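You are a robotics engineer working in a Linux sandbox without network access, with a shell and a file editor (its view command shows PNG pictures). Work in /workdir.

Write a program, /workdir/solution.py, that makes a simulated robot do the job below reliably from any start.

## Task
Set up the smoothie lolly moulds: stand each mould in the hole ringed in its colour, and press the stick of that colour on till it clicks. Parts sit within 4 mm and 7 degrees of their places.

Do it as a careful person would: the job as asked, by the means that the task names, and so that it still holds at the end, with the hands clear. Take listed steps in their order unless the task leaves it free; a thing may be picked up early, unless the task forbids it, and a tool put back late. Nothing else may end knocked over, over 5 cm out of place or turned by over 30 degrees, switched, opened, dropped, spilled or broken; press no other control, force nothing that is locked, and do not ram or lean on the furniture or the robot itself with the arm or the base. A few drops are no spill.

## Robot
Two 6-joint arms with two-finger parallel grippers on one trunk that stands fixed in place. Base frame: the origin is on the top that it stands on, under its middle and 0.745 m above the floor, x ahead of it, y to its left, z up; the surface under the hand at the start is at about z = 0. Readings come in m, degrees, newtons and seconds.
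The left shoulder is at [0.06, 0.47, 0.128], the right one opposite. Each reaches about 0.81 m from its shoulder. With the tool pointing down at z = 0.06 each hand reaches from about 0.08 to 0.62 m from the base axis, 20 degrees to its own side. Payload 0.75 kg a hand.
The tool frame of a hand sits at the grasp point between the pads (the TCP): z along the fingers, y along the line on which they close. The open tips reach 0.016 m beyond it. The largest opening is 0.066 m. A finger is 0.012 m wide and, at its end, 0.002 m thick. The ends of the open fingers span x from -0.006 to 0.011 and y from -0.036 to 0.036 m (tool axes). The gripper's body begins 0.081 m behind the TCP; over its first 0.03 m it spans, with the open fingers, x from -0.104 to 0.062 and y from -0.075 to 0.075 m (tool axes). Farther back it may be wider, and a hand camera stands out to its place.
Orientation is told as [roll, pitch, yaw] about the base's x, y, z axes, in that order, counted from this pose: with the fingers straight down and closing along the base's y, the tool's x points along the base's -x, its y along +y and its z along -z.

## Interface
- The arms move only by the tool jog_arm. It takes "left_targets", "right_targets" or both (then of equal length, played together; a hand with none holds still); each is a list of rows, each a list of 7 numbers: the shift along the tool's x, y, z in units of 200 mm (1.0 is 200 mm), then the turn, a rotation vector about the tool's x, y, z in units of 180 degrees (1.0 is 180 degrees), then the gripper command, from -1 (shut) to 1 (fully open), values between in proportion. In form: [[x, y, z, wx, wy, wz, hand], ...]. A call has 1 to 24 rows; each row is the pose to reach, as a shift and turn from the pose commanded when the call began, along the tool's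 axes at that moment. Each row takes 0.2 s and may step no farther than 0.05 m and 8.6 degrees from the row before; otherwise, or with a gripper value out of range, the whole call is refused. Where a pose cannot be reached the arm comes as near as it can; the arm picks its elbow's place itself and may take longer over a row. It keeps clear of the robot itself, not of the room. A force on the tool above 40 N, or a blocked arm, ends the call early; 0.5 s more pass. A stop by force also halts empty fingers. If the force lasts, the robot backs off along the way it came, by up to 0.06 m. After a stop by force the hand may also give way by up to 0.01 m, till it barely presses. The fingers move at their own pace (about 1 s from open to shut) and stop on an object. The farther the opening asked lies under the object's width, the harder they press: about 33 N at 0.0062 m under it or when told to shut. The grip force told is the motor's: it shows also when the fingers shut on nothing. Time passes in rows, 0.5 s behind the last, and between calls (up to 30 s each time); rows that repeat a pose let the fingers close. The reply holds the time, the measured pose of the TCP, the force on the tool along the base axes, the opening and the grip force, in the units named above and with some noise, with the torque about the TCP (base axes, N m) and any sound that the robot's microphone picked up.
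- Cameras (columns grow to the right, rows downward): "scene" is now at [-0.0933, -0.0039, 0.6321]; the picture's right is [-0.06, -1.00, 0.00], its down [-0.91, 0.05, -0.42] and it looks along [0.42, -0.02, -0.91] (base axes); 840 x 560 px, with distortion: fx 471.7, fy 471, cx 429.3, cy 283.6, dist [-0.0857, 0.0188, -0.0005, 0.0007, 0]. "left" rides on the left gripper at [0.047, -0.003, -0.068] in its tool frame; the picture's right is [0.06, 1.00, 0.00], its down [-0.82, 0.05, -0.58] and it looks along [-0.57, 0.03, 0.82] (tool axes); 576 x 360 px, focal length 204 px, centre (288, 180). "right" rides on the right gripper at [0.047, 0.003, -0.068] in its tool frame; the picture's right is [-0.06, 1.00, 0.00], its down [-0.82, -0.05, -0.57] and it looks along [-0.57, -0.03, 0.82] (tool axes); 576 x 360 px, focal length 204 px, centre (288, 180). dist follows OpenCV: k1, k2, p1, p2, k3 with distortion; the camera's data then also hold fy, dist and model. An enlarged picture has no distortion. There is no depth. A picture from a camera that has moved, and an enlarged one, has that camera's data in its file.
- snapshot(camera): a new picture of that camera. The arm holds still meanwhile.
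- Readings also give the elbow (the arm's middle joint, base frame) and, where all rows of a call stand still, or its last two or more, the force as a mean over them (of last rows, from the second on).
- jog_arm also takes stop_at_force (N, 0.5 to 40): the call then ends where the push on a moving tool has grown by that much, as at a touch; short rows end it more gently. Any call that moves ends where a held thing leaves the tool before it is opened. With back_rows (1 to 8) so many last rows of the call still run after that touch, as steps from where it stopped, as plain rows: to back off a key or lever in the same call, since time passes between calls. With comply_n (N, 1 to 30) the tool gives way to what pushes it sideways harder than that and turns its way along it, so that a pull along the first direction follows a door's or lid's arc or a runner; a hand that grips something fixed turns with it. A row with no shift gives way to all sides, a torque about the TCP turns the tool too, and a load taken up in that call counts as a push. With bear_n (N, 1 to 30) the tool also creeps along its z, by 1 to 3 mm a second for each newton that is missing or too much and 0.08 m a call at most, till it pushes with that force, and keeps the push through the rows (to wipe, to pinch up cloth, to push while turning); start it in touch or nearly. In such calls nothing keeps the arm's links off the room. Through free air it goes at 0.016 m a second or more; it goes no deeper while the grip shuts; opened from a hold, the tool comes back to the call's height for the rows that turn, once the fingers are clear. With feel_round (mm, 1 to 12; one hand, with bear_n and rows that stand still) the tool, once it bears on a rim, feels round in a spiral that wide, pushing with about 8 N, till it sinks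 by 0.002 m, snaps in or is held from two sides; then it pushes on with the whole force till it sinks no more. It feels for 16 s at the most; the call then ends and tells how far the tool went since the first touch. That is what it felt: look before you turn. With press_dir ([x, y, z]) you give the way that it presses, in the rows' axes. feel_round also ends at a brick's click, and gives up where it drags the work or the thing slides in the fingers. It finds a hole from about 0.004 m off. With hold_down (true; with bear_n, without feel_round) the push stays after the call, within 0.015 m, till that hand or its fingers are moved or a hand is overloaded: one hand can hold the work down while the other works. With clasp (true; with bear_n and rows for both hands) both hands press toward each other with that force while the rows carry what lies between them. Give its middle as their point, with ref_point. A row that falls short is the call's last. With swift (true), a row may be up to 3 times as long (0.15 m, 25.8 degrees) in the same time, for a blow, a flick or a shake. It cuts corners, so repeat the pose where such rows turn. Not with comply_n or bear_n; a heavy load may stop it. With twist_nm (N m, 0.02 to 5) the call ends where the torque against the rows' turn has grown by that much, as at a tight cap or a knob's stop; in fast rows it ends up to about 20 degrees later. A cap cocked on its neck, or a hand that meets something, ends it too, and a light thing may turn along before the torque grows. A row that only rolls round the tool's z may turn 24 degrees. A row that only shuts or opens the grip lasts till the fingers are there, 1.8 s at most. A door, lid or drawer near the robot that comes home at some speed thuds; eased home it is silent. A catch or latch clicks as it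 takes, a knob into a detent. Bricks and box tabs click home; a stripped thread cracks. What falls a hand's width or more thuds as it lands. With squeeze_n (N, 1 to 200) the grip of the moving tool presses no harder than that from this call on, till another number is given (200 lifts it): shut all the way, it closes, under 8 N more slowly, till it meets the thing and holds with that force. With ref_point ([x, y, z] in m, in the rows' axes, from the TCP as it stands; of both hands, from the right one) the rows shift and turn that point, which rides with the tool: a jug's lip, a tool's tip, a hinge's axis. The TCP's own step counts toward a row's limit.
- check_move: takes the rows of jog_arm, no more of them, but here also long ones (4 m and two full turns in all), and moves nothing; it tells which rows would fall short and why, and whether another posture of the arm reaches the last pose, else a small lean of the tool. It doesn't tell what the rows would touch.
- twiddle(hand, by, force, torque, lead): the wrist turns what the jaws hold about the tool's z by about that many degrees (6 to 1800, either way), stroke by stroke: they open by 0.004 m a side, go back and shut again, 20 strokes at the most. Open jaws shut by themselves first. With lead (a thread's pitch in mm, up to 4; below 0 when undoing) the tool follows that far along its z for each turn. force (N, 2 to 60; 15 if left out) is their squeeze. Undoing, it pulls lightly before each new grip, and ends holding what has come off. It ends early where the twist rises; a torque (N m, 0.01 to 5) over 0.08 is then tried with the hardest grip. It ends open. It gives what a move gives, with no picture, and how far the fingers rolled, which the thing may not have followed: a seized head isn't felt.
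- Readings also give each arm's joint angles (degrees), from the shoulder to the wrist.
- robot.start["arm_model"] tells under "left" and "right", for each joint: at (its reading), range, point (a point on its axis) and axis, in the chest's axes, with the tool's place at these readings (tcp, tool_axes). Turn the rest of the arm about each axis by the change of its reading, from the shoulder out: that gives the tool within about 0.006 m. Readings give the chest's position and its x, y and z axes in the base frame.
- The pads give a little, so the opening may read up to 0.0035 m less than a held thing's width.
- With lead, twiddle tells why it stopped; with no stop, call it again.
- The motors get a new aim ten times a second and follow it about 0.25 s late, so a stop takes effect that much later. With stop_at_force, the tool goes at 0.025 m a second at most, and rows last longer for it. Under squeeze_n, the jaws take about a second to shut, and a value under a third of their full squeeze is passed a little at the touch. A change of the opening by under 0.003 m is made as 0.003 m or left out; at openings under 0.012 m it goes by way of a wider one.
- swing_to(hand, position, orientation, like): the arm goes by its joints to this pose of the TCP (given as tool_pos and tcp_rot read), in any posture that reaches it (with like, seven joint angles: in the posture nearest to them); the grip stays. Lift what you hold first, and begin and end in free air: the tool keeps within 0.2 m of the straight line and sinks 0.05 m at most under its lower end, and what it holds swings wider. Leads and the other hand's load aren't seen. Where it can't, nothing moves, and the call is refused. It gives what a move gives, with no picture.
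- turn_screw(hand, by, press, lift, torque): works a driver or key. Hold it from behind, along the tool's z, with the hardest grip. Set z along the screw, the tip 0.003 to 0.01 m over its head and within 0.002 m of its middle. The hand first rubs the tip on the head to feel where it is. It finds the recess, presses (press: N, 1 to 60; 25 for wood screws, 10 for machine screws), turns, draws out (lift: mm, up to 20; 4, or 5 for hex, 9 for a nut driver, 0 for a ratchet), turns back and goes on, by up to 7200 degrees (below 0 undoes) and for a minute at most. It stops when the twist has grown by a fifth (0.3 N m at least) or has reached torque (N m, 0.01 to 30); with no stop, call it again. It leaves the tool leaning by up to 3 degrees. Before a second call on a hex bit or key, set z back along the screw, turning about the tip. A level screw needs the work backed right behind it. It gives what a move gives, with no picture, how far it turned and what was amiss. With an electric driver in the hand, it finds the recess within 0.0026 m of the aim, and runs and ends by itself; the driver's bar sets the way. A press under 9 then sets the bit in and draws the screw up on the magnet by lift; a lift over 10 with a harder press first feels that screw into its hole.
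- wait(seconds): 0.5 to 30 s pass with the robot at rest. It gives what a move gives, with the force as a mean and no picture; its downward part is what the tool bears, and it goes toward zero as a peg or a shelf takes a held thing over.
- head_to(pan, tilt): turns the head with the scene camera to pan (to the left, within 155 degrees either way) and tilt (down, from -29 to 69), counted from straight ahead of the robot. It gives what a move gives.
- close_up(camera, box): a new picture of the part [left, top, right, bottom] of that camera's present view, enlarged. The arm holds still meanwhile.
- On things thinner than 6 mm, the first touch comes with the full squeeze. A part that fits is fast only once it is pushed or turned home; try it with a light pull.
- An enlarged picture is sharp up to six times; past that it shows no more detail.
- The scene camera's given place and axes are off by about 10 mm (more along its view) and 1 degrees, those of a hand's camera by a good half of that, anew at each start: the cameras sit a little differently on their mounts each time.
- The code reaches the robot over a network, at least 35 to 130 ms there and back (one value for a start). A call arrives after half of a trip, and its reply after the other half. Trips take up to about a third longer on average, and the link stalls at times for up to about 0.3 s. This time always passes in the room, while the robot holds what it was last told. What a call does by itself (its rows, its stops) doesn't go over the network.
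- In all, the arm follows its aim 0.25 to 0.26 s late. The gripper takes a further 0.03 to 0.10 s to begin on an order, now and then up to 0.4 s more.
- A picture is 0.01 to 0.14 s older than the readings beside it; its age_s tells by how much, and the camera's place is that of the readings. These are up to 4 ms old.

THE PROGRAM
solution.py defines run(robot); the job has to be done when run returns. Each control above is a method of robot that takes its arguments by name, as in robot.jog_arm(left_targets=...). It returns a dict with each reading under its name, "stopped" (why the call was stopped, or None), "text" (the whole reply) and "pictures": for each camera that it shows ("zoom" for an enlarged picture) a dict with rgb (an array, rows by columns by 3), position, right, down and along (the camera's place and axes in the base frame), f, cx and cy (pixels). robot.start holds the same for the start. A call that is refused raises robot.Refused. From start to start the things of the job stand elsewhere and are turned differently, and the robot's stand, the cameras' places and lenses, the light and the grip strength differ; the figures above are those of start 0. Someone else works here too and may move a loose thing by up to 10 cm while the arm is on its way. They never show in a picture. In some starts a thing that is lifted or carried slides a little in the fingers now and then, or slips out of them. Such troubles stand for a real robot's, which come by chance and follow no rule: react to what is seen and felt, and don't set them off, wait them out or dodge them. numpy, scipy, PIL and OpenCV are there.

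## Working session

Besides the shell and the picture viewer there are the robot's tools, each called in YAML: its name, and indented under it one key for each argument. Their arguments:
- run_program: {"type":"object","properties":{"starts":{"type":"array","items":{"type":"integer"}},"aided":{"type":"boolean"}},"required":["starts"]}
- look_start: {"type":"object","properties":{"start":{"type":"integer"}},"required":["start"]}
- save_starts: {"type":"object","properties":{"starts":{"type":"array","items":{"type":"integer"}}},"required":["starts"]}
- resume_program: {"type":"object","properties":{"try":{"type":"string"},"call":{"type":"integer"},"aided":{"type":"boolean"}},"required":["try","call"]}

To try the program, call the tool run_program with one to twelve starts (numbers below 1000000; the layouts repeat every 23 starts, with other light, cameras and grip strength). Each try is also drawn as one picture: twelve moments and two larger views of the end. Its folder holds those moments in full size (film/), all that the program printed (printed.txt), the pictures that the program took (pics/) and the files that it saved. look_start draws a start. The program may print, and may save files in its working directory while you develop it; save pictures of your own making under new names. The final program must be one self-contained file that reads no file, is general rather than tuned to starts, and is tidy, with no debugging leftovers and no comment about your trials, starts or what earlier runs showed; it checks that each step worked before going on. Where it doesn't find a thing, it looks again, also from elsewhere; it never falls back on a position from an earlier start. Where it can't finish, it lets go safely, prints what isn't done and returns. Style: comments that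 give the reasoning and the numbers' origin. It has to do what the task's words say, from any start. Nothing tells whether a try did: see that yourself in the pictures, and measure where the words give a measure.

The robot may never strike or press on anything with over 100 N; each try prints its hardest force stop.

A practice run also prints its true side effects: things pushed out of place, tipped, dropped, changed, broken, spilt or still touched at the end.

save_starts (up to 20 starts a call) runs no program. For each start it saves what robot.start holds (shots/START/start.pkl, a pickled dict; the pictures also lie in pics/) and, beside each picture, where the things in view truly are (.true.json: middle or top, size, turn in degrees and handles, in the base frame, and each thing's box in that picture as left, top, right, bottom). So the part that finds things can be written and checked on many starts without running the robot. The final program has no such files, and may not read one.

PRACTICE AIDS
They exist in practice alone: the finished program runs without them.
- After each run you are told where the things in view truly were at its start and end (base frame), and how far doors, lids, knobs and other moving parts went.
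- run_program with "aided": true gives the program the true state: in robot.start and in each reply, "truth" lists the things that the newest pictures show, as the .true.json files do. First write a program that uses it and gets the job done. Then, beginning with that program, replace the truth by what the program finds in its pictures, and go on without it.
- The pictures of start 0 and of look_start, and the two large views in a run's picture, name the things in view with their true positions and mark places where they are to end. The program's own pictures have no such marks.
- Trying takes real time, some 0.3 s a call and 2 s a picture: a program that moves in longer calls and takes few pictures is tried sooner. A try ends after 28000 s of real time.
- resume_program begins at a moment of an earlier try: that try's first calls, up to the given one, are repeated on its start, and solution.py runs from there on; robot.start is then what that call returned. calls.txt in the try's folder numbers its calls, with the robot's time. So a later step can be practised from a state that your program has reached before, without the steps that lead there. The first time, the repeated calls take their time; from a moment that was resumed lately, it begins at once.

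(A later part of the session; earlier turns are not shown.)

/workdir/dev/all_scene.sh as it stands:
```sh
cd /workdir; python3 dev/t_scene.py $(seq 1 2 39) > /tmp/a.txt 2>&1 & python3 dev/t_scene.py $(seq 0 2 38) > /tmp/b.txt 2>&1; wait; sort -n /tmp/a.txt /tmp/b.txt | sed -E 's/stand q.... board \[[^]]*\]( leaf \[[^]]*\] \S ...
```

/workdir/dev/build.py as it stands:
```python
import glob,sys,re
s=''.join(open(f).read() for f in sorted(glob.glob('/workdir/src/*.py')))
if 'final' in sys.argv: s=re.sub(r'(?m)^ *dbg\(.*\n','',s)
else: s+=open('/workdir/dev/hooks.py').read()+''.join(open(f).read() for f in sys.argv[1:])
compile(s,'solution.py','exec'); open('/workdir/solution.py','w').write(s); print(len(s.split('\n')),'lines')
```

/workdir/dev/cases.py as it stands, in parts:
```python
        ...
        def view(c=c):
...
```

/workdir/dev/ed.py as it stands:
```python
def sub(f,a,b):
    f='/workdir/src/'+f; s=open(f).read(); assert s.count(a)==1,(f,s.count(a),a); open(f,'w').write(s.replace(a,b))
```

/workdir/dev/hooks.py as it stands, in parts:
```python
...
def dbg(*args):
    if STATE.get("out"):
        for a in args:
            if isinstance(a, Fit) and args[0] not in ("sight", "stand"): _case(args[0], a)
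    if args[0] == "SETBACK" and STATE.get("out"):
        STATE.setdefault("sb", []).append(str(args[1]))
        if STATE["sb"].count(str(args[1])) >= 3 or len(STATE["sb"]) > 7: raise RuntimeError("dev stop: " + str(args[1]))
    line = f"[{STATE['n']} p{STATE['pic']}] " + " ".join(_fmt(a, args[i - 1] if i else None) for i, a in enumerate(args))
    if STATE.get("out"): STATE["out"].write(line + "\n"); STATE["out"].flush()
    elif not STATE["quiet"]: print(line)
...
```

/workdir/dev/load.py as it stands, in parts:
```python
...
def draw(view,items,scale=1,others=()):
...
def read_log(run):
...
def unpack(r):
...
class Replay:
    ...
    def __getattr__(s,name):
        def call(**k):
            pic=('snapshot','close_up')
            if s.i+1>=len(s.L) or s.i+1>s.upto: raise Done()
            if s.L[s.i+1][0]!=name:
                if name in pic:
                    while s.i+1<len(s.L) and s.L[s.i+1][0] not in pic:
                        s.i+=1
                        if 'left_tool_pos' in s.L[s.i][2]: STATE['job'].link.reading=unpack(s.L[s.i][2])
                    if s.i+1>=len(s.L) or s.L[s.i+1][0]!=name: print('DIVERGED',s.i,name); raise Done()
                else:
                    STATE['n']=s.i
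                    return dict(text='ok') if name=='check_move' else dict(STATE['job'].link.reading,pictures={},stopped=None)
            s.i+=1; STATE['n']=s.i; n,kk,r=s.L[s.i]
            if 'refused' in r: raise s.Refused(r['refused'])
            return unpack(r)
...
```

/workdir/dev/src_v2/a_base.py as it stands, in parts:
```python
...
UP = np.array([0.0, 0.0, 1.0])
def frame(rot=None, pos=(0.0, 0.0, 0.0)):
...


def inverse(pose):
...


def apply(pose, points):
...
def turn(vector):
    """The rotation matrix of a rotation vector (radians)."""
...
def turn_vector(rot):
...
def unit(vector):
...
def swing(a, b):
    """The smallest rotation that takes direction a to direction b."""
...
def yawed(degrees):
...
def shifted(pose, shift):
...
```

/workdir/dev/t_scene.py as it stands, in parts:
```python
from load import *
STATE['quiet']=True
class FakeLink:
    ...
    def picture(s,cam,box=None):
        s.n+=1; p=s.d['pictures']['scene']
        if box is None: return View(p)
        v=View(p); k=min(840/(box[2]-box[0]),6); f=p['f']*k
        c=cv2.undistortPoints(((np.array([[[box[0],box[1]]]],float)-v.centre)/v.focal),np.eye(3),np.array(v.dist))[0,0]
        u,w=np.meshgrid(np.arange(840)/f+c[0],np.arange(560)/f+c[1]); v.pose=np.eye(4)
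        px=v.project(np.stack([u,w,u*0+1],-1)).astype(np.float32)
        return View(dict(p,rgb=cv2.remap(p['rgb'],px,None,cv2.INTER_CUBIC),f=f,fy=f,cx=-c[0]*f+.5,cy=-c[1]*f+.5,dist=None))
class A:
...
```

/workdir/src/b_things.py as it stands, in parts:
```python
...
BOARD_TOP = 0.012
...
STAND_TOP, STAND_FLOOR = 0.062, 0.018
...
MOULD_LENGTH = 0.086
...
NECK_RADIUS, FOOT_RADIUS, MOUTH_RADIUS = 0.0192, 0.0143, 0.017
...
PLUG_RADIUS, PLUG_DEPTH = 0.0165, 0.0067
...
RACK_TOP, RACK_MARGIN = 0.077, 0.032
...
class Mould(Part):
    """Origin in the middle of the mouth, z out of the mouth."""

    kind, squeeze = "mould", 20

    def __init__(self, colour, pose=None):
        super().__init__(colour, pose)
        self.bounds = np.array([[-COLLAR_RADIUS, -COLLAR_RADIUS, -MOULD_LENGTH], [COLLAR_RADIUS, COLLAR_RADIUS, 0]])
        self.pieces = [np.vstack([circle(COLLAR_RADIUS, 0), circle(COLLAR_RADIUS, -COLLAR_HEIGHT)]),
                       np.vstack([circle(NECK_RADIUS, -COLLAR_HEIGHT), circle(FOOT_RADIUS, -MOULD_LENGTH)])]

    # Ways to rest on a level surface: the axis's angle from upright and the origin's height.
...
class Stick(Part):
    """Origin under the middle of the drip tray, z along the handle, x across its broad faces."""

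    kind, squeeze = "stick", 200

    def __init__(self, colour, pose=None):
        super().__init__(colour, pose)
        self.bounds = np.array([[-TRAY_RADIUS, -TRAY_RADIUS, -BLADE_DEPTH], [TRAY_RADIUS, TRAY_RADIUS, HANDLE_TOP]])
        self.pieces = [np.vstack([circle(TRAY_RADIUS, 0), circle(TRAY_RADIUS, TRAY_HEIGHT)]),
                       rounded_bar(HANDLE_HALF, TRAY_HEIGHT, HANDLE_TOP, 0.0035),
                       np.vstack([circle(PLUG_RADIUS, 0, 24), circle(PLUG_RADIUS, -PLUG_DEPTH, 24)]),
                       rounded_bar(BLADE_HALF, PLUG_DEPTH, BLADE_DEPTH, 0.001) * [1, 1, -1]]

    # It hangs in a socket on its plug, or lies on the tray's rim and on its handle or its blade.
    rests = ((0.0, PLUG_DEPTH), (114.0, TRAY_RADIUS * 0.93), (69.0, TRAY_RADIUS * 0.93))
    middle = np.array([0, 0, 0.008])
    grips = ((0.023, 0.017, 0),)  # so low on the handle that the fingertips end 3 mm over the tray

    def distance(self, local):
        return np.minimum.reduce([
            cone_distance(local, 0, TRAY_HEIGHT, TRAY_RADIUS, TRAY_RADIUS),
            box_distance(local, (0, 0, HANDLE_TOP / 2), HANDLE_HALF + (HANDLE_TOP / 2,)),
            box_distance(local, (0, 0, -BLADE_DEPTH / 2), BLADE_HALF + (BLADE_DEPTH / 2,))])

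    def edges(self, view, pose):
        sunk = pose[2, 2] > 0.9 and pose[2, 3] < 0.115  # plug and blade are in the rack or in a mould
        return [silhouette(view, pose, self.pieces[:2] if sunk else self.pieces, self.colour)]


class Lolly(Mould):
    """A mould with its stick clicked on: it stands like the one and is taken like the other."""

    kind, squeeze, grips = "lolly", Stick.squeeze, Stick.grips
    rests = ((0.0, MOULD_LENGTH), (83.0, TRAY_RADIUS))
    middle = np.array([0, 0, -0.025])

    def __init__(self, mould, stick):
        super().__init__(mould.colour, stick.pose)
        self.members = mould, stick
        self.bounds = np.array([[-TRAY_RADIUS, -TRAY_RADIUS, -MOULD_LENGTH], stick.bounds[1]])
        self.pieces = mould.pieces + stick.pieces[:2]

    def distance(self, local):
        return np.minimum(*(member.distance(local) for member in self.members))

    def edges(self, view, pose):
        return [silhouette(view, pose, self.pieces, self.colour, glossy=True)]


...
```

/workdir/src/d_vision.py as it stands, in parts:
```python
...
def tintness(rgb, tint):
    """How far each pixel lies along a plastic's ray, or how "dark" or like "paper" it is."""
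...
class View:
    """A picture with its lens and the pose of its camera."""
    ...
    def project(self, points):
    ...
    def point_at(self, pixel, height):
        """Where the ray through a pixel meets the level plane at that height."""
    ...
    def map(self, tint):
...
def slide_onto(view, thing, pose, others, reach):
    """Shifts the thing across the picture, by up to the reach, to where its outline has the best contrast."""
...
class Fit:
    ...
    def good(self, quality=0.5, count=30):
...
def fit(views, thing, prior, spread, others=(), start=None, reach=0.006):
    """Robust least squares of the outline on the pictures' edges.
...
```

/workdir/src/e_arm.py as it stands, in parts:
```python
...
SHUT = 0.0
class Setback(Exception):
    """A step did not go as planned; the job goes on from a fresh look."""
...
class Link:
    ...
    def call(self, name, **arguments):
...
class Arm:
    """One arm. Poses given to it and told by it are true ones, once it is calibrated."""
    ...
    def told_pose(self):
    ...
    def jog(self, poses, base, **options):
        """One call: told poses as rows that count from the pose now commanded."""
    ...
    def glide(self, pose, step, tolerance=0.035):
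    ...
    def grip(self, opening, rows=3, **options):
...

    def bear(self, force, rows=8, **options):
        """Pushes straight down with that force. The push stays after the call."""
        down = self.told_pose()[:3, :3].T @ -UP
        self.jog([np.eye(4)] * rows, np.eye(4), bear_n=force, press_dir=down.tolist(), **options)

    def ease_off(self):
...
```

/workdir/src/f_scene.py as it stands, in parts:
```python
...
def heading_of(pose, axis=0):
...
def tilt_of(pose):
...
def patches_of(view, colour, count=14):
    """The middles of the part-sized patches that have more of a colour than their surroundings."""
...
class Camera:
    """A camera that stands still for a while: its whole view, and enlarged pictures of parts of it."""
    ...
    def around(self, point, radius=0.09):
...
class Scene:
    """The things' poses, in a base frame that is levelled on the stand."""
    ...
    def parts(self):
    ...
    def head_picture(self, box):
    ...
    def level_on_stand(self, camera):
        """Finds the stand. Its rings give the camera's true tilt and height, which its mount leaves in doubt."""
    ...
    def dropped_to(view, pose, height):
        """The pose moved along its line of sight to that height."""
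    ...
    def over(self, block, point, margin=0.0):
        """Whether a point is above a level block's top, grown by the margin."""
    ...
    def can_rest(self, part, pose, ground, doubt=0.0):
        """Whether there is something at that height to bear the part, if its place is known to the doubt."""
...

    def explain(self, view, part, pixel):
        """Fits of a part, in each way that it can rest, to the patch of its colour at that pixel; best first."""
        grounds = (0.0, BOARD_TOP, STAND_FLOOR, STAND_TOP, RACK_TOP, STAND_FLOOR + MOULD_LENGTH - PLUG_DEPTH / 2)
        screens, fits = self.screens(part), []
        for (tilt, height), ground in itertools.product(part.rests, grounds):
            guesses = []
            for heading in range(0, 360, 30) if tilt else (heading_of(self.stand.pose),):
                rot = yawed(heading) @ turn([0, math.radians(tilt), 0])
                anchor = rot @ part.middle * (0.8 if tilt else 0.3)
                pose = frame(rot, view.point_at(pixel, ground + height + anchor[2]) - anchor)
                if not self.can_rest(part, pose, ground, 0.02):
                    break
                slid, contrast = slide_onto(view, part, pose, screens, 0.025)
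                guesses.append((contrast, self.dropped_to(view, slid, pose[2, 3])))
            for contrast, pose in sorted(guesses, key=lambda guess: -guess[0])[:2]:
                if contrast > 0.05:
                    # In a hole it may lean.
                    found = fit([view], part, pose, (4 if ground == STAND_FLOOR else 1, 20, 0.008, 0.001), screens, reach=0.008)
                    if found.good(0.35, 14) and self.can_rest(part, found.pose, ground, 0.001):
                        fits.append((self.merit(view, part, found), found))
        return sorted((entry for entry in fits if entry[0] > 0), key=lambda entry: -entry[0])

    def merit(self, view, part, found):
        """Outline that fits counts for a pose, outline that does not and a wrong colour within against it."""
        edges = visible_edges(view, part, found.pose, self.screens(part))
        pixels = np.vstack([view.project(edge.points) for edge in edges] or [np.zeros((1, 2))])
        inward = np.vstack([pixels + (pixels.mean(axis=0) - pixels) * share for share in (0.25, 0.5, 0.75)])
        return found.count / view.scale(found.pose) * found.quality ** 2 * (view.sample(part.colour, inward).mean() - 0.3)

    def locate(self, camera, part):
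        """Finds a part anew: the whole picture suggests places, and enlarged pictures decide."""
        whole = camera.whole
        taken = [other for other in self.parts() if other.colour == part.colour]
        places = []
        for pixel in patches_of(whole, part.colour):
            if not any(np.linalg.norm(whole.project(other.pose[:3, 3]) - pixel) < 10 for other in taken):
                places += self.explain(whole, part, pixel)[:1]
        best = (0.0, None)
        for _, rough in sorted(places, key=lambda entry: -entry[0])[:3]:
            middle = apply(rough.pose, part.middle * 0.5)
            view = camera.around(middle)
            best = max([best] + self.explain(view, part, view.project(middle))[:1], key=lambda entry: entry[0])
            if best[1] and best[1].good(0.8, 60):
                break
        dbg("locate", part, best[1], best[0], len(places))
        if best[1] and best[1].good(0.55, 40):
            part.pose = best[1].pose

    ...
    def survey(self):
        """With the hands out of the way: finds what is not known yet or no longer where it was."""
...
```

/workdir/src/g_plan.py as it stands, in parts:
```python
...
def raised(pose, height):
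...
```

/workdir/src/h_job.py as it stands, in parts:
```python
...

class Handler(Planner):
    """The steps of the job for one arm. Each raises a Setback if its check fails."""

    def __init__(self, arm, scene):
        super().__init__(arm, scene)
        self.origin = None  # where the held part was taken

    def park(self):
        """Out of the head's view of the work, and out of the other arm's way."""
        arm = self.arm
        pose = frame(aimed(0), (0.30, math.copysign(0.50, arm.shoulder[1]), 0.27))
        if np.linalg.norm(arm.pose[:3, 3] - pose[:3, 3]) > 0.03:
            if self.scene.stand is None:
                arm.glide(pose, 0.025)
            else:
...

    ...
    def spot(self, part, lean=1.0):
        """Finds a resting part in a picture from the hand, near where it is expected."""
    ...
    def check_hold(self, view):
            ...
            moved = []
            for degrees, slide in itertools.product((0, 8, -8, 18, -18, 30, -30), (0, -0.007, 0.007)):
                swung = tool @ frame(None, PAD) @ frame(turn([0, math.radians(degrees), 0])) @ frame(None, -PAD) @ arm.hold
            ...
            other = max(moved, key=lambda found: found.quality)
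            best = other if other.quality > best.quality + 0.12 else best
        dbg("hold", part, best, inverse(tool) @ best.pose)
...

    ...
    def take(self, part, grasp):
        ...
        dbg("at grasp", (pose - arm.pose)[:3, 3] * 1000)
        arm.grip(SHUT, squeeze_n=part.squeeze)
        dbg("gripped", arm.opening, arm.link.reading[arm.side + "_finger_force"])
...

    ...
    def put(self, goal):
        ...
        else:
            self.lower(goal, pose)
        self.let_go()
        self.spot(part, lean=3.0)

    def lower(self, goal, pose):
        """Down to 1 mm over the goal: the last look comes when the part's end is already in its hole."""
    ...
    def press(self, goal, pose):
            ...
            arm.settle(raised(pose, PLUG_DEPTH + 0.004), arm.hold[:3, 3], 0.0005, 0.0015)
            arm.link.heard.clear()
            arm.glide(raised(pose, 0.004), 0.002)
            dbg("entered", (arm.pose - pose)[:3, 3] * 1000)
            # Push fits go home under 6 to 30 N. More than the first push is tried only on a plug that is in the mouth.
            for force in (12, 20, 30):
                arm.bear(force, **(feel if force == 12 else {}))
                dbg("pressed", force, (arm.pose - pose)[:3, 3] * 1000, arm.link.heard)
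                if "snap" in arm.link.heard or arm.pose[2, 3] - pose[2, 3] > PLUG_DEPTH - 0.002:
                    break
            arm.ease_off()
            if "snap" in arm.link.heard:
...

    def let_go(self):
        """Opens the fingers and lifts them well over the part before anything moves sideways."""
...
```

View /tmp/show.png

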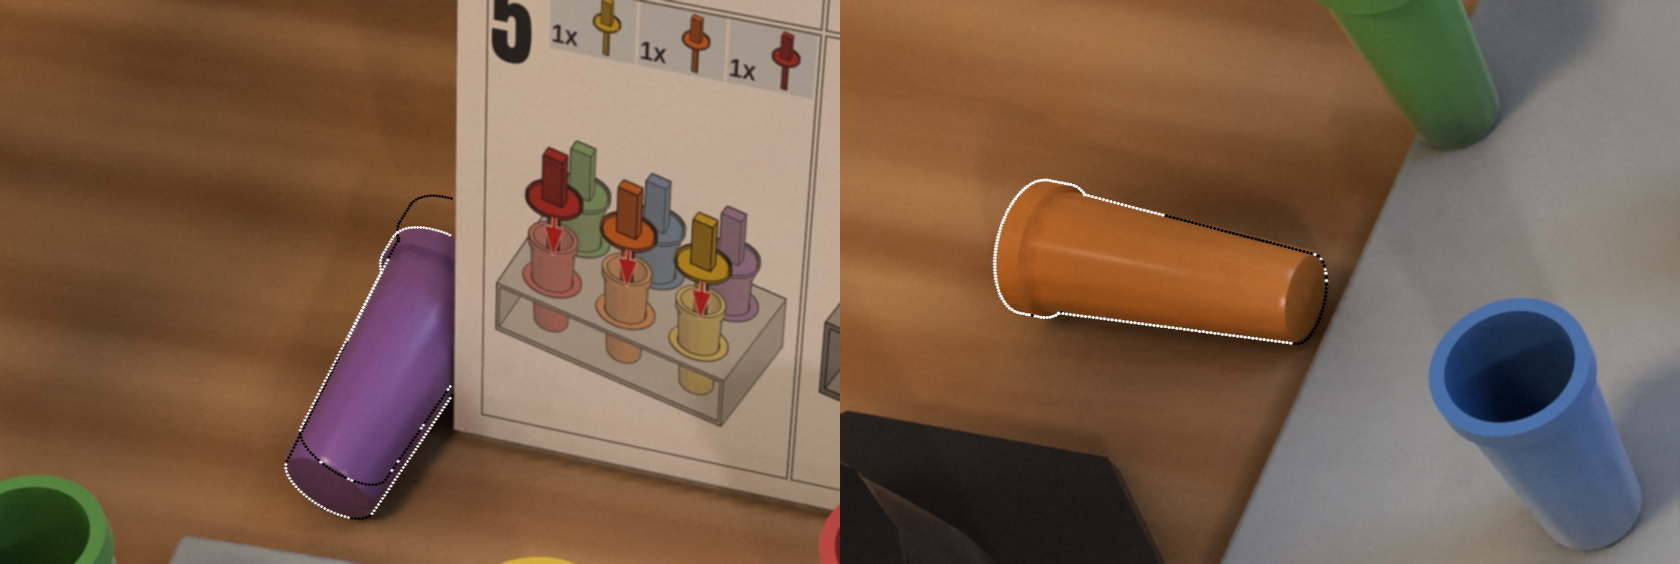

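```bash
cd /workdir/dev; grep -h "END" ../runs/017_*/dbg.txt; cp -r ../src src_v3; python3 - <<'E'
from ed import sub
s=open('/workdir/src/f_scene.py').read()
a=s.index('    def explain(self'); b=s.index('    def merit(self')
s=s[:a]+'''    def explain(self, view, part, pixel):
        """The best (merit, fit) of a part, in any way that it can rest, to the patch of its colour at that pixel."""
        grounds = (0.0, BOARD_TOP, STAND_FLOOR, STAND_TOP, RACK_TOP, STAND_FLOOR + MOULD_LENGTH - PLUG_DEPTH / 2)
        screens, fits = self.screens(part), []

        def attempt(pose, ground):
            lean = 4 if ground == STAND_FLOOR else 1  # a hole leaves room for that
            found = fit([view], part, pose, (lean, 20, 0.008, 0.001), screens, reach=0.008)
            if found.good(0.2, 10) and self.can_rest(part, found.pose, ground, 0.001):
                fits.append((self.merit(view, part, found), found, ground))
                fits.sort(key=lambda entry: -entry[0])

        for (tilt, height), ground in itertools.product(part.rests, grounds):
            guesses = []
            for heading in range(0, 360, 24) if tilt else (heading_of(self.stand.pose),):
                rot = yawed(heading) @ turn([0, math.radians(tilt), 0])
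                anchor = rot @ part.middle * (0.8 if tilt else 0.3)
                pose = frame(rot, view.point_at(pixel, ground + height + anchor[2]) - anchor)
                if not self.can_rest(part, pose, ground, 0.02):
                    break
                slid, contrast = slide_onto(view, part, pose, screens, 0.035 if tilt else 0.025)
                guesses.append((contrast, self.dropped_to(view, slid, pose[2, 3])))
            for contrast, pose in sorted(guesses, key=lambda guess: -guess[0])[:2]:
                if contrast > 0.05:
                    attempt(pose, ground)
        # Of a part that lies, the long sides fit as well if it is slid along them or turned end for end.
        for merit, found, ground in fits[:2]:
            if merit > 0 and tilt_of(found.pose) > 45 and not fits[0][1].good(0.8):
                middle = frame(None, apply(found.pose, part.bounds.mean(axis=0)))
                along = unit(found.pose[:3, 2] * [1, 1, 0])
                for flip, shift in itertools.product((0, 180), (0, -0.012, 0.012, -0.024, 0.024)):
                    attempt(shifted(middle @ frame(yawed(flip)) @ inverse(middle) @ found.pose, along * shift), ground)
        return [(merit, found) for merit, found, _ in fits if merit > 0 and found.good(0.35, 14)][:1]

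'''+s[b:]
open('/workdir/src/f_scene.py','w').write(s)
sub('f_scene.py','self.explain(whole, part, pixel)[:1]','self.explain(whole, part, pixel)')
sub('f_scene.py','view.project(middle))[:1]','view.project(middle))')
E
cat > l88.py <<'E'
from load import *
import load
# locate a mould with the recorded whole picture and recorded zooms (the nearest that holds the point)
run=sys.argv[1]; upto=int(sys.argv[2]); L=read_log(run)
exec(open('t_scene.py').read().split('def one')[0].replace("STATE['quiet']=True",""))
def mk(n): return View(list(unpack(L[n][2])['pictures'].values())[0])
class RL(FakeLink):
    def picture(s,cam,box=None):
        if box is None: return super().picture(cam)
        c=[(np.abs(np.array(L[n][1]['box'])-box).max(),n) for n in range(1,upto) if L[n][0]=='close_up']
        if min(c)[0]<30: return mk(min(c)[1])
        print('   (fake zoom)'); return super().picture(cam,box)
n0=[n for n in range(1,20) if L[n][0]=='snapshot'][0]
STATE['truth']={t['name']:t for t in L[0][2]['truth'] if isinstance(t,dict)}
class J: pass
j=STATE['job']=J(); sc=j.scene=Scene(RL(unpack(L[n0][2])),[A(.47),A(-.47)]); t=time.time()
sc.level_on_stand(Camera(sc.head_picture)); sc.survey(); print([(str(p),round(heading_of(p.pose,2))) for p in sc.parts() if tilt_of(p.pose)>45],time.time()-t)
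E
python3 l88.py 17_87 25 | grep -v stick; python3 l88.py 17_82 22 | grep -v stick
```

```text
[382 p114] END cpu 31.68 clock 527.8
[399 p114] END cpu 34.31 clock 544.3
[471 p142] END cpu 42.55 clock 629.1
[405 p119] END cpu 39 clock 557.4
[414 p114] END cpu 34.39 clock 551.9
[449 p130] END cpu 32.24 clock 623.6
[469 p151] END cpu 46.97 clock 632.9
[414 p121] END cpu 43.26 clock 572.9
[467 p144] END cpu 46.68 clock 667.6
[115 p80] END cpu 40.86 clock 165.2
[407 p115] END cpu 37.2 clock 568.5
[437 p140] END cpu 36.38 clock 625.2
[0 p0] stand q1.00 n567 [-0. -0. -0.]
[0 p0] locate purple-mould q0.74 n123 tilt85.6 TRUE-err[-0.3 -0.2 -0.1] t85 0.01064 1
[0 p0] locate blue-mould q0.94 n301 tilt0.2 TRUE-err[-0.  -0.1  0.2] t0 0.05012 3
[0 p0] locate green-mould q0.85 n285 tilt0.2 TRUE-err[-0.6 -0.8  0.9] t0 0.04192 1
[0 p0] locate yellow-mould q0.89 n289 tilt0.7 TRUE-err[ 0.4 -0.  -0.1] t0 0.04921 4
   (fake zoom)
   (fake zoom)
[0 p0] locate orange-mould q0.40 n78 tilt85.0 TRUE-err[ 174.4 -198.8   -0.2] t85 0.0006629 9
[0 p0] locate red-mould q0.87 n276 tilt0.2 TRUE-err[-0.7 -0.3  0.7] t0 0.0438 1
   (fake zoom)
   (fake zoom)
[0 p0] locate orange-mould q0.38 n77 tilt84.9 TRUE-err[ 176.1 -173.1   -0.2] t85 0.000608 9
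[('purple mould', -9)] 29.101192951202393
[0 p0] stand q1.00 n565 [-0.  0.  0.]
[0 p0] locate purple-mould q0.90 n300 tilt0.3 TRUE-err[-0.3 -0.5  0.4] t0 0.04827 1
[0 p0] locate blue-mould q0.92 n285 tilt0.6 TRUE-err[ 0.4 -0.3  0. ] t0 0.04935 1
[0 p0] locate green-mould q0.77 n130 tilt85.0 TRUE-err[-0.9 -0.6 -0.1] t85 0.01591 1
[0 p0] locate yellow-mould q0.95 n308 tilt0.5 TRUE-err[ 0.1  0.  -0. ] t0 0.05819 3
[0 p0] locate orange-mould q0.92 n291 tilt0.5 TRUE-err[-0.  -0.   0.4] t0 0.04775 12
[0 p0] locate red-mould q0.94 n301 tilt0.7 TRUE-err[ 0.6 -0.1 -0.3] t0 0.05679 2
[('green mould', 103)] 18.06765866279602
```

```bash
cd /workdir/dev; cat >> l88.py <<'E'
if len(sys.argv)>3:
    col=sys.argv[3]; part=sc.moulds[col]; part.pose=None; v=sc.head_picture(None)
    m=(v.map(col)*255).astype(np.uint8); im=cv2.cvtColor(m,cv2.COLOR_GRAY2BGR); items=[]
    for i,p in enumerate(patches_of(v,col)):
        E=sc.explain(v,part,p); print(i,p,[(round(m,4),round(f.quality,2),f.count,round(heading_of(f.pose,2)),round(tilt_of(f.pose))) for m,f in E]); cv2.putText(im,str(i),tuple(map(int,p)),0,.5,(0,0,255)); items+=[(part,f.pose) for m,f in E]
    cv2.imwrite('/tmp/show.png',np.hstack([im,draw(v,items,1)]))
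    t=tintness(v.rgb,col); print(t[252:268:3,195:245:6]); print(t[225:245:4,195:245:6])
E
python3 l88.py 17_87 25 orange | tail -26
```

```text
[('purple mould', -9)] 26.4887216091156
0 [606 249] [(np.float64(0.0017), 0.41, 32, -171, 0)]
1 [503 197] [(np.float64(0.0006), 0.35, 23, -58, 0)]
2 [418 165] []
3 [232 266] [(np.float64(0.0241), 0.83, 43, 92, 85)]
4 [ 0 85] [(np.float64(0.012), 0.85, 22, 93, 85)]
5 [312 130] []
6 [ 76 342] []
7 [367 201] [(np.float64(0.0024), 0.55, 30, -102, 85)]
8 [333 196] [(np.float64(0.0027), 0.62, 25, 96, 85)]
9 [ 79 383] [(np.float64(0.0026), 0.47, 29, 0, 85)]
10 [284 188] [(np.float64(0.0012), 0.47, 19, 90, 85)]
11 [239 345] [(np.float64(0.0024), 0.53, 31, 96, 85)]
12 [476  98] []
13 [119 104] [(np.float64(0.0026), 0.47, 19, 39, 85)]
[[0.8 0.8 0.8 0.8 0.7 0.7 0.7 0.6 0.6]
 [0.8 0.8 0.8 0.8 0.8 0.8 0.7 0.7 0.6]
 [0.8 0.8 0.8 0.8 0.8 0.8 0.7 0.7 0.6]
 [0.9 0.9 0.8 0.8 0.8 0.8 0.8 0.7 0.8]
 [0.9 0.9 0.9 0.9 0.8 0.8 0.8 0.8 0.8]
 [0.9 0.9 0.9 0.9 0.9 0.9 0.8 0.8 0.8]]
[[0.6 0.6 0.6 0.5 0.5 0.5 0.5 0.5 0.5]
 [0.6 0.6 0.6 0.6 0.6 0.5 0.5 0.5 0.5]
 [0.7 0.7 0.6 0.6 0.6 0.5 0.5 0.5 0.5]
 [0.7 0.7 0.6 0.6 0.6 0.6 0.6 0.6 0.6]
 [0.7 0.7 0.6 0.6 0.6 0.6 0.6 0.6 0.6]]
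```

View /tmp/show.png

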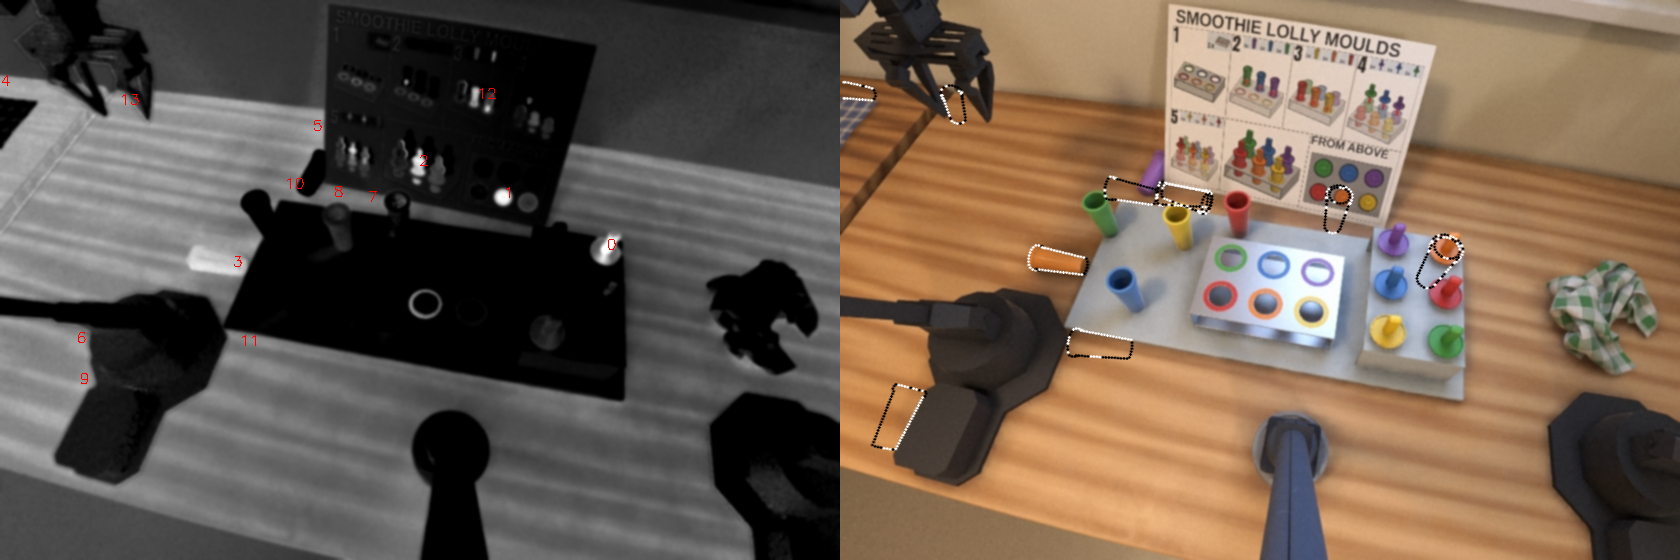

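```bash
cd /workdir/dev; python3 - <<'E'
from ed import sub
sub('f_scene.py','''    def explain(self, view, part, pixel):
        """The best (merit, fit) of a part, in any way that it can rest, to the patch of its colour at that pixel."""''','''    def explain(self, view, part, pixel, seeds=()):
        """The best (merit, fit, ground) of a part, resting in any way, to the patch of its colour at that pixel."""''')
sub('f_scene.py','''        for (tilt, height), ground in itertools.product(part.rests, grounds):
            guesses = []''','''        for _, found, ground in seeds:
            attempt(found.pose, ground)
        for (tilt, height), ground in itertools.product(part.rests, grounds):
            guesses = []''')
sub('f_scene.py','''        return [(merit, found) for merit, found, _ in fits if merit > 0 and found.good(0.35, 14)][:1]''','''        return [entry for entry in fits if entry[0] > 0 and entry[1].good(0.35, 14)][:1]''')
sub('f_scene.py','''        for _, rough in sorted(places, key=lambda entry: -entry[0])[:3]:
            middle = apply(rough.pose, part.middle * 0.5)''','''        for rough in sorted(places, key=lambda entry: -entry[0])[:3]:
            middle = apply(rough[1].pose, part.middle * 0.5)''')
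sub('f_scene.py','view.project(middle)), key','view.project(middle), [rough]), key')
E
python3 l88.py 17_87 25 | grep -E "orange|fake"; bash all_scene.sh
```

```text
[0 p0] locate orange-stick q0.95 n174 tilt0.4 TRUE-err[ 0.1  0.1 -0.7] t0 0.02314 5
   (fake zoom)
   (fake zoom)
[0 p0] locate orange-mould q0.40 n78 tilt85.0 TRUE-err[ 174.4 -198.8   -0.2] t85 0.0006691 9
   (fake zoom)
   (fake zoom)
[0 p0] locate orange-mould q0.39 n80 tilt85.2 TRUE-err[ 176.3 -168.1    0. ] t85 0.0006588 9
Still running in the background as job /tmp/bash_jobs.1000/764acb0a81cf (pid 5223).
```

```bash
cd /workdir/dev; cat >> l88.py <<'E'
    cam=Camera(sc.head_picture); rough=sc.explain(v,part,[232,266])[0]; z=cam.around(apply(rough[1].pose,part.middle*.5))
    f=fit([z],part,rough[1].pose,(1,20,.008,.001),sc.screens(part),reach=.008); print(f.quality,f.count,sc.merit(z,part,f),sc.can_rest(part,f.pose,rough[2],.001),rough[2])
    print([str(o) for o in sc.parts()], [np.linalg.norm(v.project(o.pose[:3,3])-[232,266]) for o in sc.parts() if o.colour==col])
    cv2.imwrite('/tmp/show.png',draw(z,[(part,f.pose)],1))
E
python3 l88.py 17_87 25 orange | tail -4; cat /tmp/bash_jobs.1000/764acb0a81cf/stdout | tail -42
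```

```text
   (fake zoom)
   (fake zoom)
[0 p0] locate orange-mould q0.39 n80 tilt85.2 TRUE-err[ 176.3 -168.1    0. ] t85 0.0006588 9
[('purple mould', -9)] 77.84237051010132
[0 p0] locate orange-stick q0.95 n174 tilt0.4 TRUE-err[ 0.1  0.1 -0.7] t0 0.02314 5
   (fake zoom)
   (fake zoom)
[0 p0] locate orange-mould q0.40 n78 tilt85.0 TRUE-err[ 174.4 -198.8   -0.2] t85 0.0006691 9
   (fake zoom)
   (fake zoom)
[0 p0] locate orange-mould q0.39 n80 tilt85.2 TRUE-err[ 176.3 -168.1    0. ] t85 0.0006588 9Traceback (most recent call last):
  File "/workdir/dev/l88.py", line 22, in <module>
    E=sc.explain(v,part,p); print(i,p,[(round(m,4),round(f.quality,2),f.count,round(heading_of(f.pose,2)),round(tilt_of(f.pose))) for m,f in E]); cv2.putText(im,str(i),tuple(map(int,p)),0,.5,(0,0,255)); items+=[(part,f.pose) for m,f in E]
                                                                                                                                      ^^^
ValueError: too many values to unpack (expected 2)
```

```bash
cd /workdir/dev; sed -i 's/for m,f in E/for m,f,_ in E/g' l88.py; cat /tmp/a.txt /tmp/b.txt | sort -n; python3 l88.py 17_87 25 orange | tail -3
```

```text
0 MISS green mould err 1.0 pics 31 t 34.2
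1 MISS orange stick MISS purple mould err 0.6 pics 34 t 34.4
2 MISS yellow stick MISS purple mould MISS green mould err 0.8 pics 32 t 34.2
3 MISS purple mould MISS green mould MISS red mould err 1.2 pics 33 t 32.2
4 MISS yellow stick MISS orange stick MISS purple mould MISS green mould MISS orange mould err 0.5 pics 40 t 46.6
5 MISS yellow stick MISS orange stick MISS purple mould MISS green mould err 0.8 pics 33 t 40.2
6 MISS yellow stick MISS purple mould MISS green mould err 0.9 pics 33 t 38.8
7 MISS purple mould MISS green mould MISS orange mould err 0.7 pics 35 t 46.8
8 MISS orange stick MISS purple mould MISS green mould err 1.0 pics 34 t 52.3
9 MISS yellow stick MISS orange stick MISS purple mould MISS green mould err 0.9 pics 38 t 53.6
10 MISS orange stick MISS purple mould [lying 177/-88] MISS orange mould err 1.0 pics 35 t 55.9
11 MISS yellow stick MISS orange stick err 1.0 pics 33 t 54.6
12 MISS purple stick MISS yellow stick MISS purple mould MISS green mould err 0.5 pics 33 t 50.4
13 MISS orange stick MISS green mould err 0.9 pics 35 t 59.2
14 MISS yellow stick MISS orange stick MISS purple mould MISS green mould err 0.7 pics 35 t 53.4
15 MISS yellow stick MISS orange stick MISS yellow mould MISS orange mould err 0.7 pics 41 t 79.8
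16 MISS yellow stick MISS orange stick MISS purple mould [lying -178/91] MISS orange mould err 1.0 pics 39 t 74.2
17 MISS green stick MISS yellow stick MISS purple mould MISS yellow mould MISS orange mould err 1.0 pics 41 t 61.9
18 MISS purple stick MISS orange stick MISS purple mould MISS green mould MISS orange mould err 0.8 pics 41 t 75.5
19 MISS yellow stick MISS orange stick MISS purple mould MISS green mould MISS red mould err 0.5 pics 35 t 62.0
20 MISS orange stick err 0.7 pics 31 t 72.8
21 MISS yellow stick MISS orange stick MISS purple mould err 0.7 pics 34 t 72.7
   (fake zoom)
0.15510204081632653 38 0.00013044551192281268 True 0.0
['purple mould', 'blue mould', 'green mould', 'yellow mould', 'red mould', 'purple stick', 'blue stick', 'green stick', 'yellow stick', 'orange stick', 'red stick'] [np.float64(372.4244227554323)]
```

View /tmp/show.png

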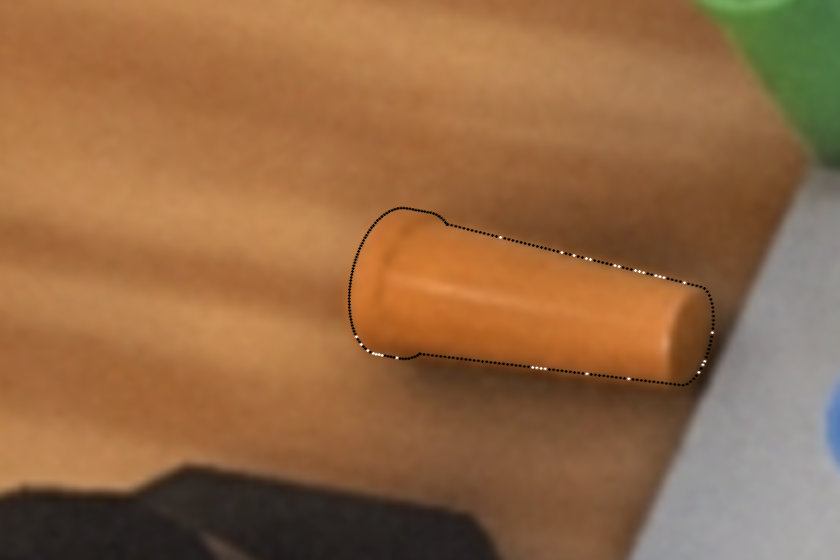

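```bash
kill -- -$(cat /tmp/bash_jobs.1000/764acb0a81cf/pid); cd /workdir/dev; sed -i 's/min(c)\[0\]<30/min(c)[0]<60/' l88.py; sed -i 's|k=min(840/(box\[2\]-box\[0\]),6); f=p\[.f.\]\*k|k=1.6; f=p["f"]*k|; s|np.arange(840)/f|np.arange(int((box[2]-box[0])*k))/f|; s|np.arange(560)/f|np.arange(int((box[3]-box[1])*k))/f|' t_scene.py; python3 l88.py 17_87 25 | grep -E "orange|fake|\("; cd ..; python3 dev/t_scene.py 18 16 22 4 & python3 dev/t_scene.py 2 7 13 15; wait
```

```text
[0 p0] locate orange-stick q0.95 n174 tilt0.4 TRUE-err[ 0.1  0.1 -0.7] t0 0.02314 5
   (fake zoom)
[0 p0] locate orange-mould q0.73 n173 tilt85.4 TRUE-err[-1.  -0.3  0.4] t85 0.01555 9
[('purple mould', -9), ('orange mould', 91)] 39.99912095069885
18 BAD orange stick [ 43. -24. -44.] tilt 69/0 [lying -10/64] [lying 92/6] err 0.8 pics 18 t 27.9
2 MISS orange stick [lying 83/168] err 0.7 pics 26 t 40.6
16 MISS orange stick [lying -178/91] [lying 87/-8] err 0.8 pics 24 t 37.0
7 MISS purple stick MISS orange stick [lying 83/5] err 0.7 pics 27 t 37.8
22 MISS orange stick [lying -173/-100] MISS green mould err 0.7 pics 26 t 34.7
13 [lying 102/12] err 1.0 pics 21 t 32.8
4 [lying 90/16] err 0.6 pics 22 t 30.1
15 MISS orange stick [lying 90/5] err 0.4 pics 29 t 40.6
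```

```bash
cd /workdir/dev; python3 - <<'E'
from ed import sub
sub('e_arm.py','''    def bear(self, force, rows=8, **options):
        """Pushes straight down with that force. The push stays after the call."""
        down = self.told_pose()[:3, :3].T @ -UP
        self.jog([np.eye(4)] * rows, np.eye(4), bear_n=force, press_dir=down.tolist(), **options)
''','''    def bear(self, force, rows=8, over=None, **options):
        """Pushes straight down with that force, steering back over a pose if one is given. The push stays."""
        now = self.pose
        step = np.eye(4) if over is None else inverse(now) @ shifted(over, UP * (now[2, 3] - over[2, 3]))
        shares = np.minimum(np.arange(1, rows + 1) / 4, 1)
        poses = [frame(turn(turn_vector(step[:3, :3]) * share), step[:3, 3] * share) for share in shares]
        down = self.told_pose()[:3, :3].T @ -UP
        self.jog(poses, np.eye(4), bear_n=force, press_dir=down.tolist(), **options)
''')
sub('h_job.py','''        arm = self.arm
        for feel in ({}, {}, {"feel_round": 3}):''','''        arm = self.arm
        arm.link.heard.clear()
        for feel in ({}, {}, {"feel_round": 3}):''')
sub('h_job.py','''            arm.link.heard.clear()
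            arm.glide(raised(pose, 0.004), 0.002)''','''            arm.glide(raised(pose, 0.004), 0.002)''')
sub('h_job.py','''            # Push fits go home under 6 to 30 N. More than the first push is tried only on a plug that is in the mouth.
            for force in (12, 20, 30):
                arm.bear(force, **(feel if force == 12 else {}))
                dbg("pressed", force, (arm.pose - pose)[:3, 3] * 1000, arm.link.heard)
                if "snap" in arm.link.heard or arm.pose[2, 3] - pose[2, 3] > PLUG_DEPTH - 0.002:
                    break
''','''            arm.bear(FIRST_PUSH, **feel)
            dbg("pressed", FIRST_PUSH, (arm.pose - pose)[:3, 3] * 1000, arm.link.heard)
            # Push fits go home under 6 to 30 N. More force is tried only on a plug that is in the mouth.
            # The soft wrist gives way sideways and would tilt the mould, so each push steers back.
            for force in range(FIRST_PUSH + 4, 31, 4):
                if "snap" not in arm.link.heard and arm.pose[2, 3] - pose[2, 3] < PLUG_DEPTH - 0.002:
                    arm.bear(force, over=pose)
                    dbg("pressed", force, (arm.pose - pose)[:3, 3] * 1000, arm.link.heard)
''')
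sub('h_job.py','''class Handler(Planner):''','''FIRST_PUSH = 12  # newtons


class Handler(Planner):''')
sub('h_job.py','''        self.let_go()
        self.spot(part, lean=3.0)''','''        self.let_go()
        # It may have slid in the fingers since the last look, but it has come to rest on its goal all the same.
        part.pose = frame(swing(part.pose[:3, 2], goal.pose[:3, 2]) @ part.pose[:3, :3], goal.pose[:3, 3])
        self.spot(part, lean=3.0)''')
sub('h_job.py','''        arm.grip(SHUT, squeeze_n=part.squeeze)''','''        # A mould's thin collar is spared; anywhere else the full grip is needed to keep a part from swinging.
        arm.grip(SHUT, squeeze_n=20 if grasp.width > 2 * NECK_RADIUS else 200)''')
sub('b_things.py','kind, squeeze = "mould", 20','kind = "mould"')
sub('b_things.py','kind, squeeze = "stick", 200','kind = "stick"')
sub('b_things.py','kind, squeeze, grips = "lolly", Stick.squeeze, Stick.grips','kind, grips = "lolly", Stick.grips')
sub('h_job.py','(0, 8, -8, 18, -18, 30, -30), (0, -0.007, 0.007))','(0, 8, -8, 18, -18, 30, -30, 45, -45), (0, -0.006, 0.006, 0.012))')
sub('h_job.py','best.quality + 0.12','best.quality + 0.15')
E
python3 cases.py 17_91 1.5 0,0,576,360 94 94; cat x_off.py x_push.py
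```

```text
_OFF = {}
def dbg_offset():
    a = [h.arm for h in STATE["job"].handlers if h.arm.held][0]; c = a.held.colour
    if c in _OFF: return np.zeros(3)
    _OFF[c] = np.array([(1.5, 0, 0), (0, 2, 0), (-2.5, 0, 0), (0, -3, 0), (3.5, 0, 0), (0, 4.5, 0)][len(_OFF)]) / 1000
    dbg("OFFSET", _OFF[c] * 1000); return _OFF[c]

def _run(robot):
    job = Job(robot); job.clear_hands(); job.scene.survey(); h = job.handlers[0]; h.calibrate(); arm = h.arm; st = job.scene.stand.pose
    arm.aim_opening = 0.02
    p = frame(aimed(0), apply(st, [0, 0.106 + 0.025, 0]) * [1, 1, 0] + [0, 0, 0.065])
    h.travel(raised(p, 0.1)); arm.glide(p, 0.01); arm.settle(p); arm.look()
    for i in range(3):
        now = arm.told_pose()
        r = arm.jog([shifted(now, [0, -0.004 * k, 0]) for k in range(1, 6)], now, stop_at_force=15); arm.look()
        print(r["stopped"], r["left_tool_pos"], r["left_wrist_force"], STATE["truth"]["lolly stand"]["centre"], STATE["truth"]["lolly stand"]["yaw"])
        if r["stopped"]: break
```

View /tmp/show.png

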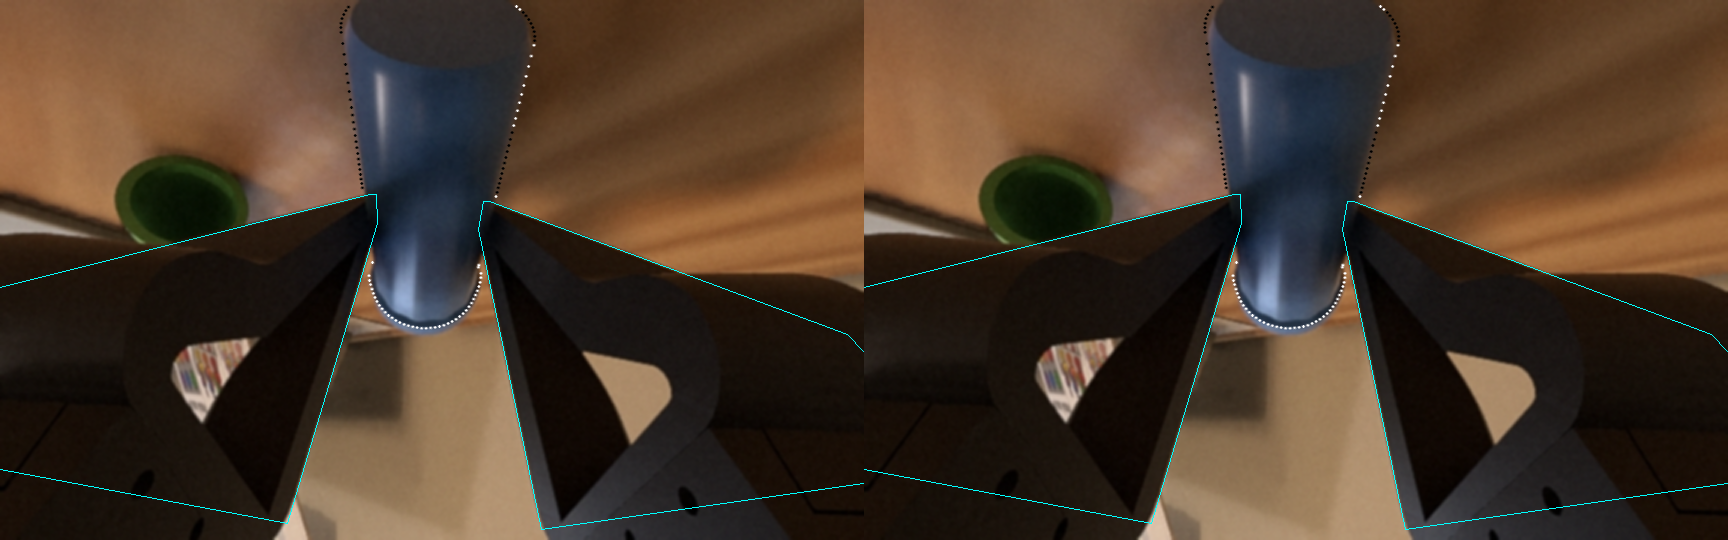

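```bash
cd /workdir/dev; sed -i 's/>= 3 or len(STATE\["sb"\]) > 7/>= 4 or len(STATE["sb"]) > 12/' hooks.py; cat > x_drop.py <<'E'

import random
FIRST_PUSH = 4
_follow = Arm.follow; _put = Handler.put; _take = Handler.take
_D = dict(rng=None, n=collections.Counter(), armed=None)
def _take2(self, part, grasp):
    if _D["rng"] is None:
        _D["rng"] = r = random.Random(str(self.arm.link.robot.start["left_joint angles"]))
        _D["when"] = dict(mould=r.randint(1, 6), stick=r.randint(1, 5))
        if STATE["truth"].get("orange lolly mould", {}).get("tilt", 0) > 10 and _D["n"]["x"] == 0 and sum(t.get("tilt", 0) > 10 for k, t in STATE["truth"].items() if "mould" in k) > 1: _D["when"] = {}
    _D["n"][part.kind] += 1
    _D["armed"] = None
    if _D["when"].get(part.kind) == _D["n"][part.kind]: _D["armed"] = [_D["rng"].choice([0, 1, 1, 1, 1]), _D["rng"].uniform(0.15, 1.0)]
    _take(self, part, grasp)
Handler.take = _take2
def _follow2(self, path, tolerance=0.035):
    if self.held and _D["armed"]:
        if _D["armed"][0] == 0:
            k = max(1, int(len(path) * _D["armed"][1])); _D["armed"] = None
            _follow(self, path[:k]); self.grip(self.held_width + 0.014); r = self.link.call("wait", seconds=1); self.grip(SHUT)
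            dbg("DROPPED", self.held, self.pose, STATE["truth"].get(f"{self.held.colour} lolly {self.held.kind}"))
            raise Setback("simulated slip")
        _D["armed"][0] -= 1
    _follow(self, path, tolerance)
Arm.follow = _follow2
E
cd ..; python3 dev/build.py dev/x_drop.py
```

```text
2089 lines
```

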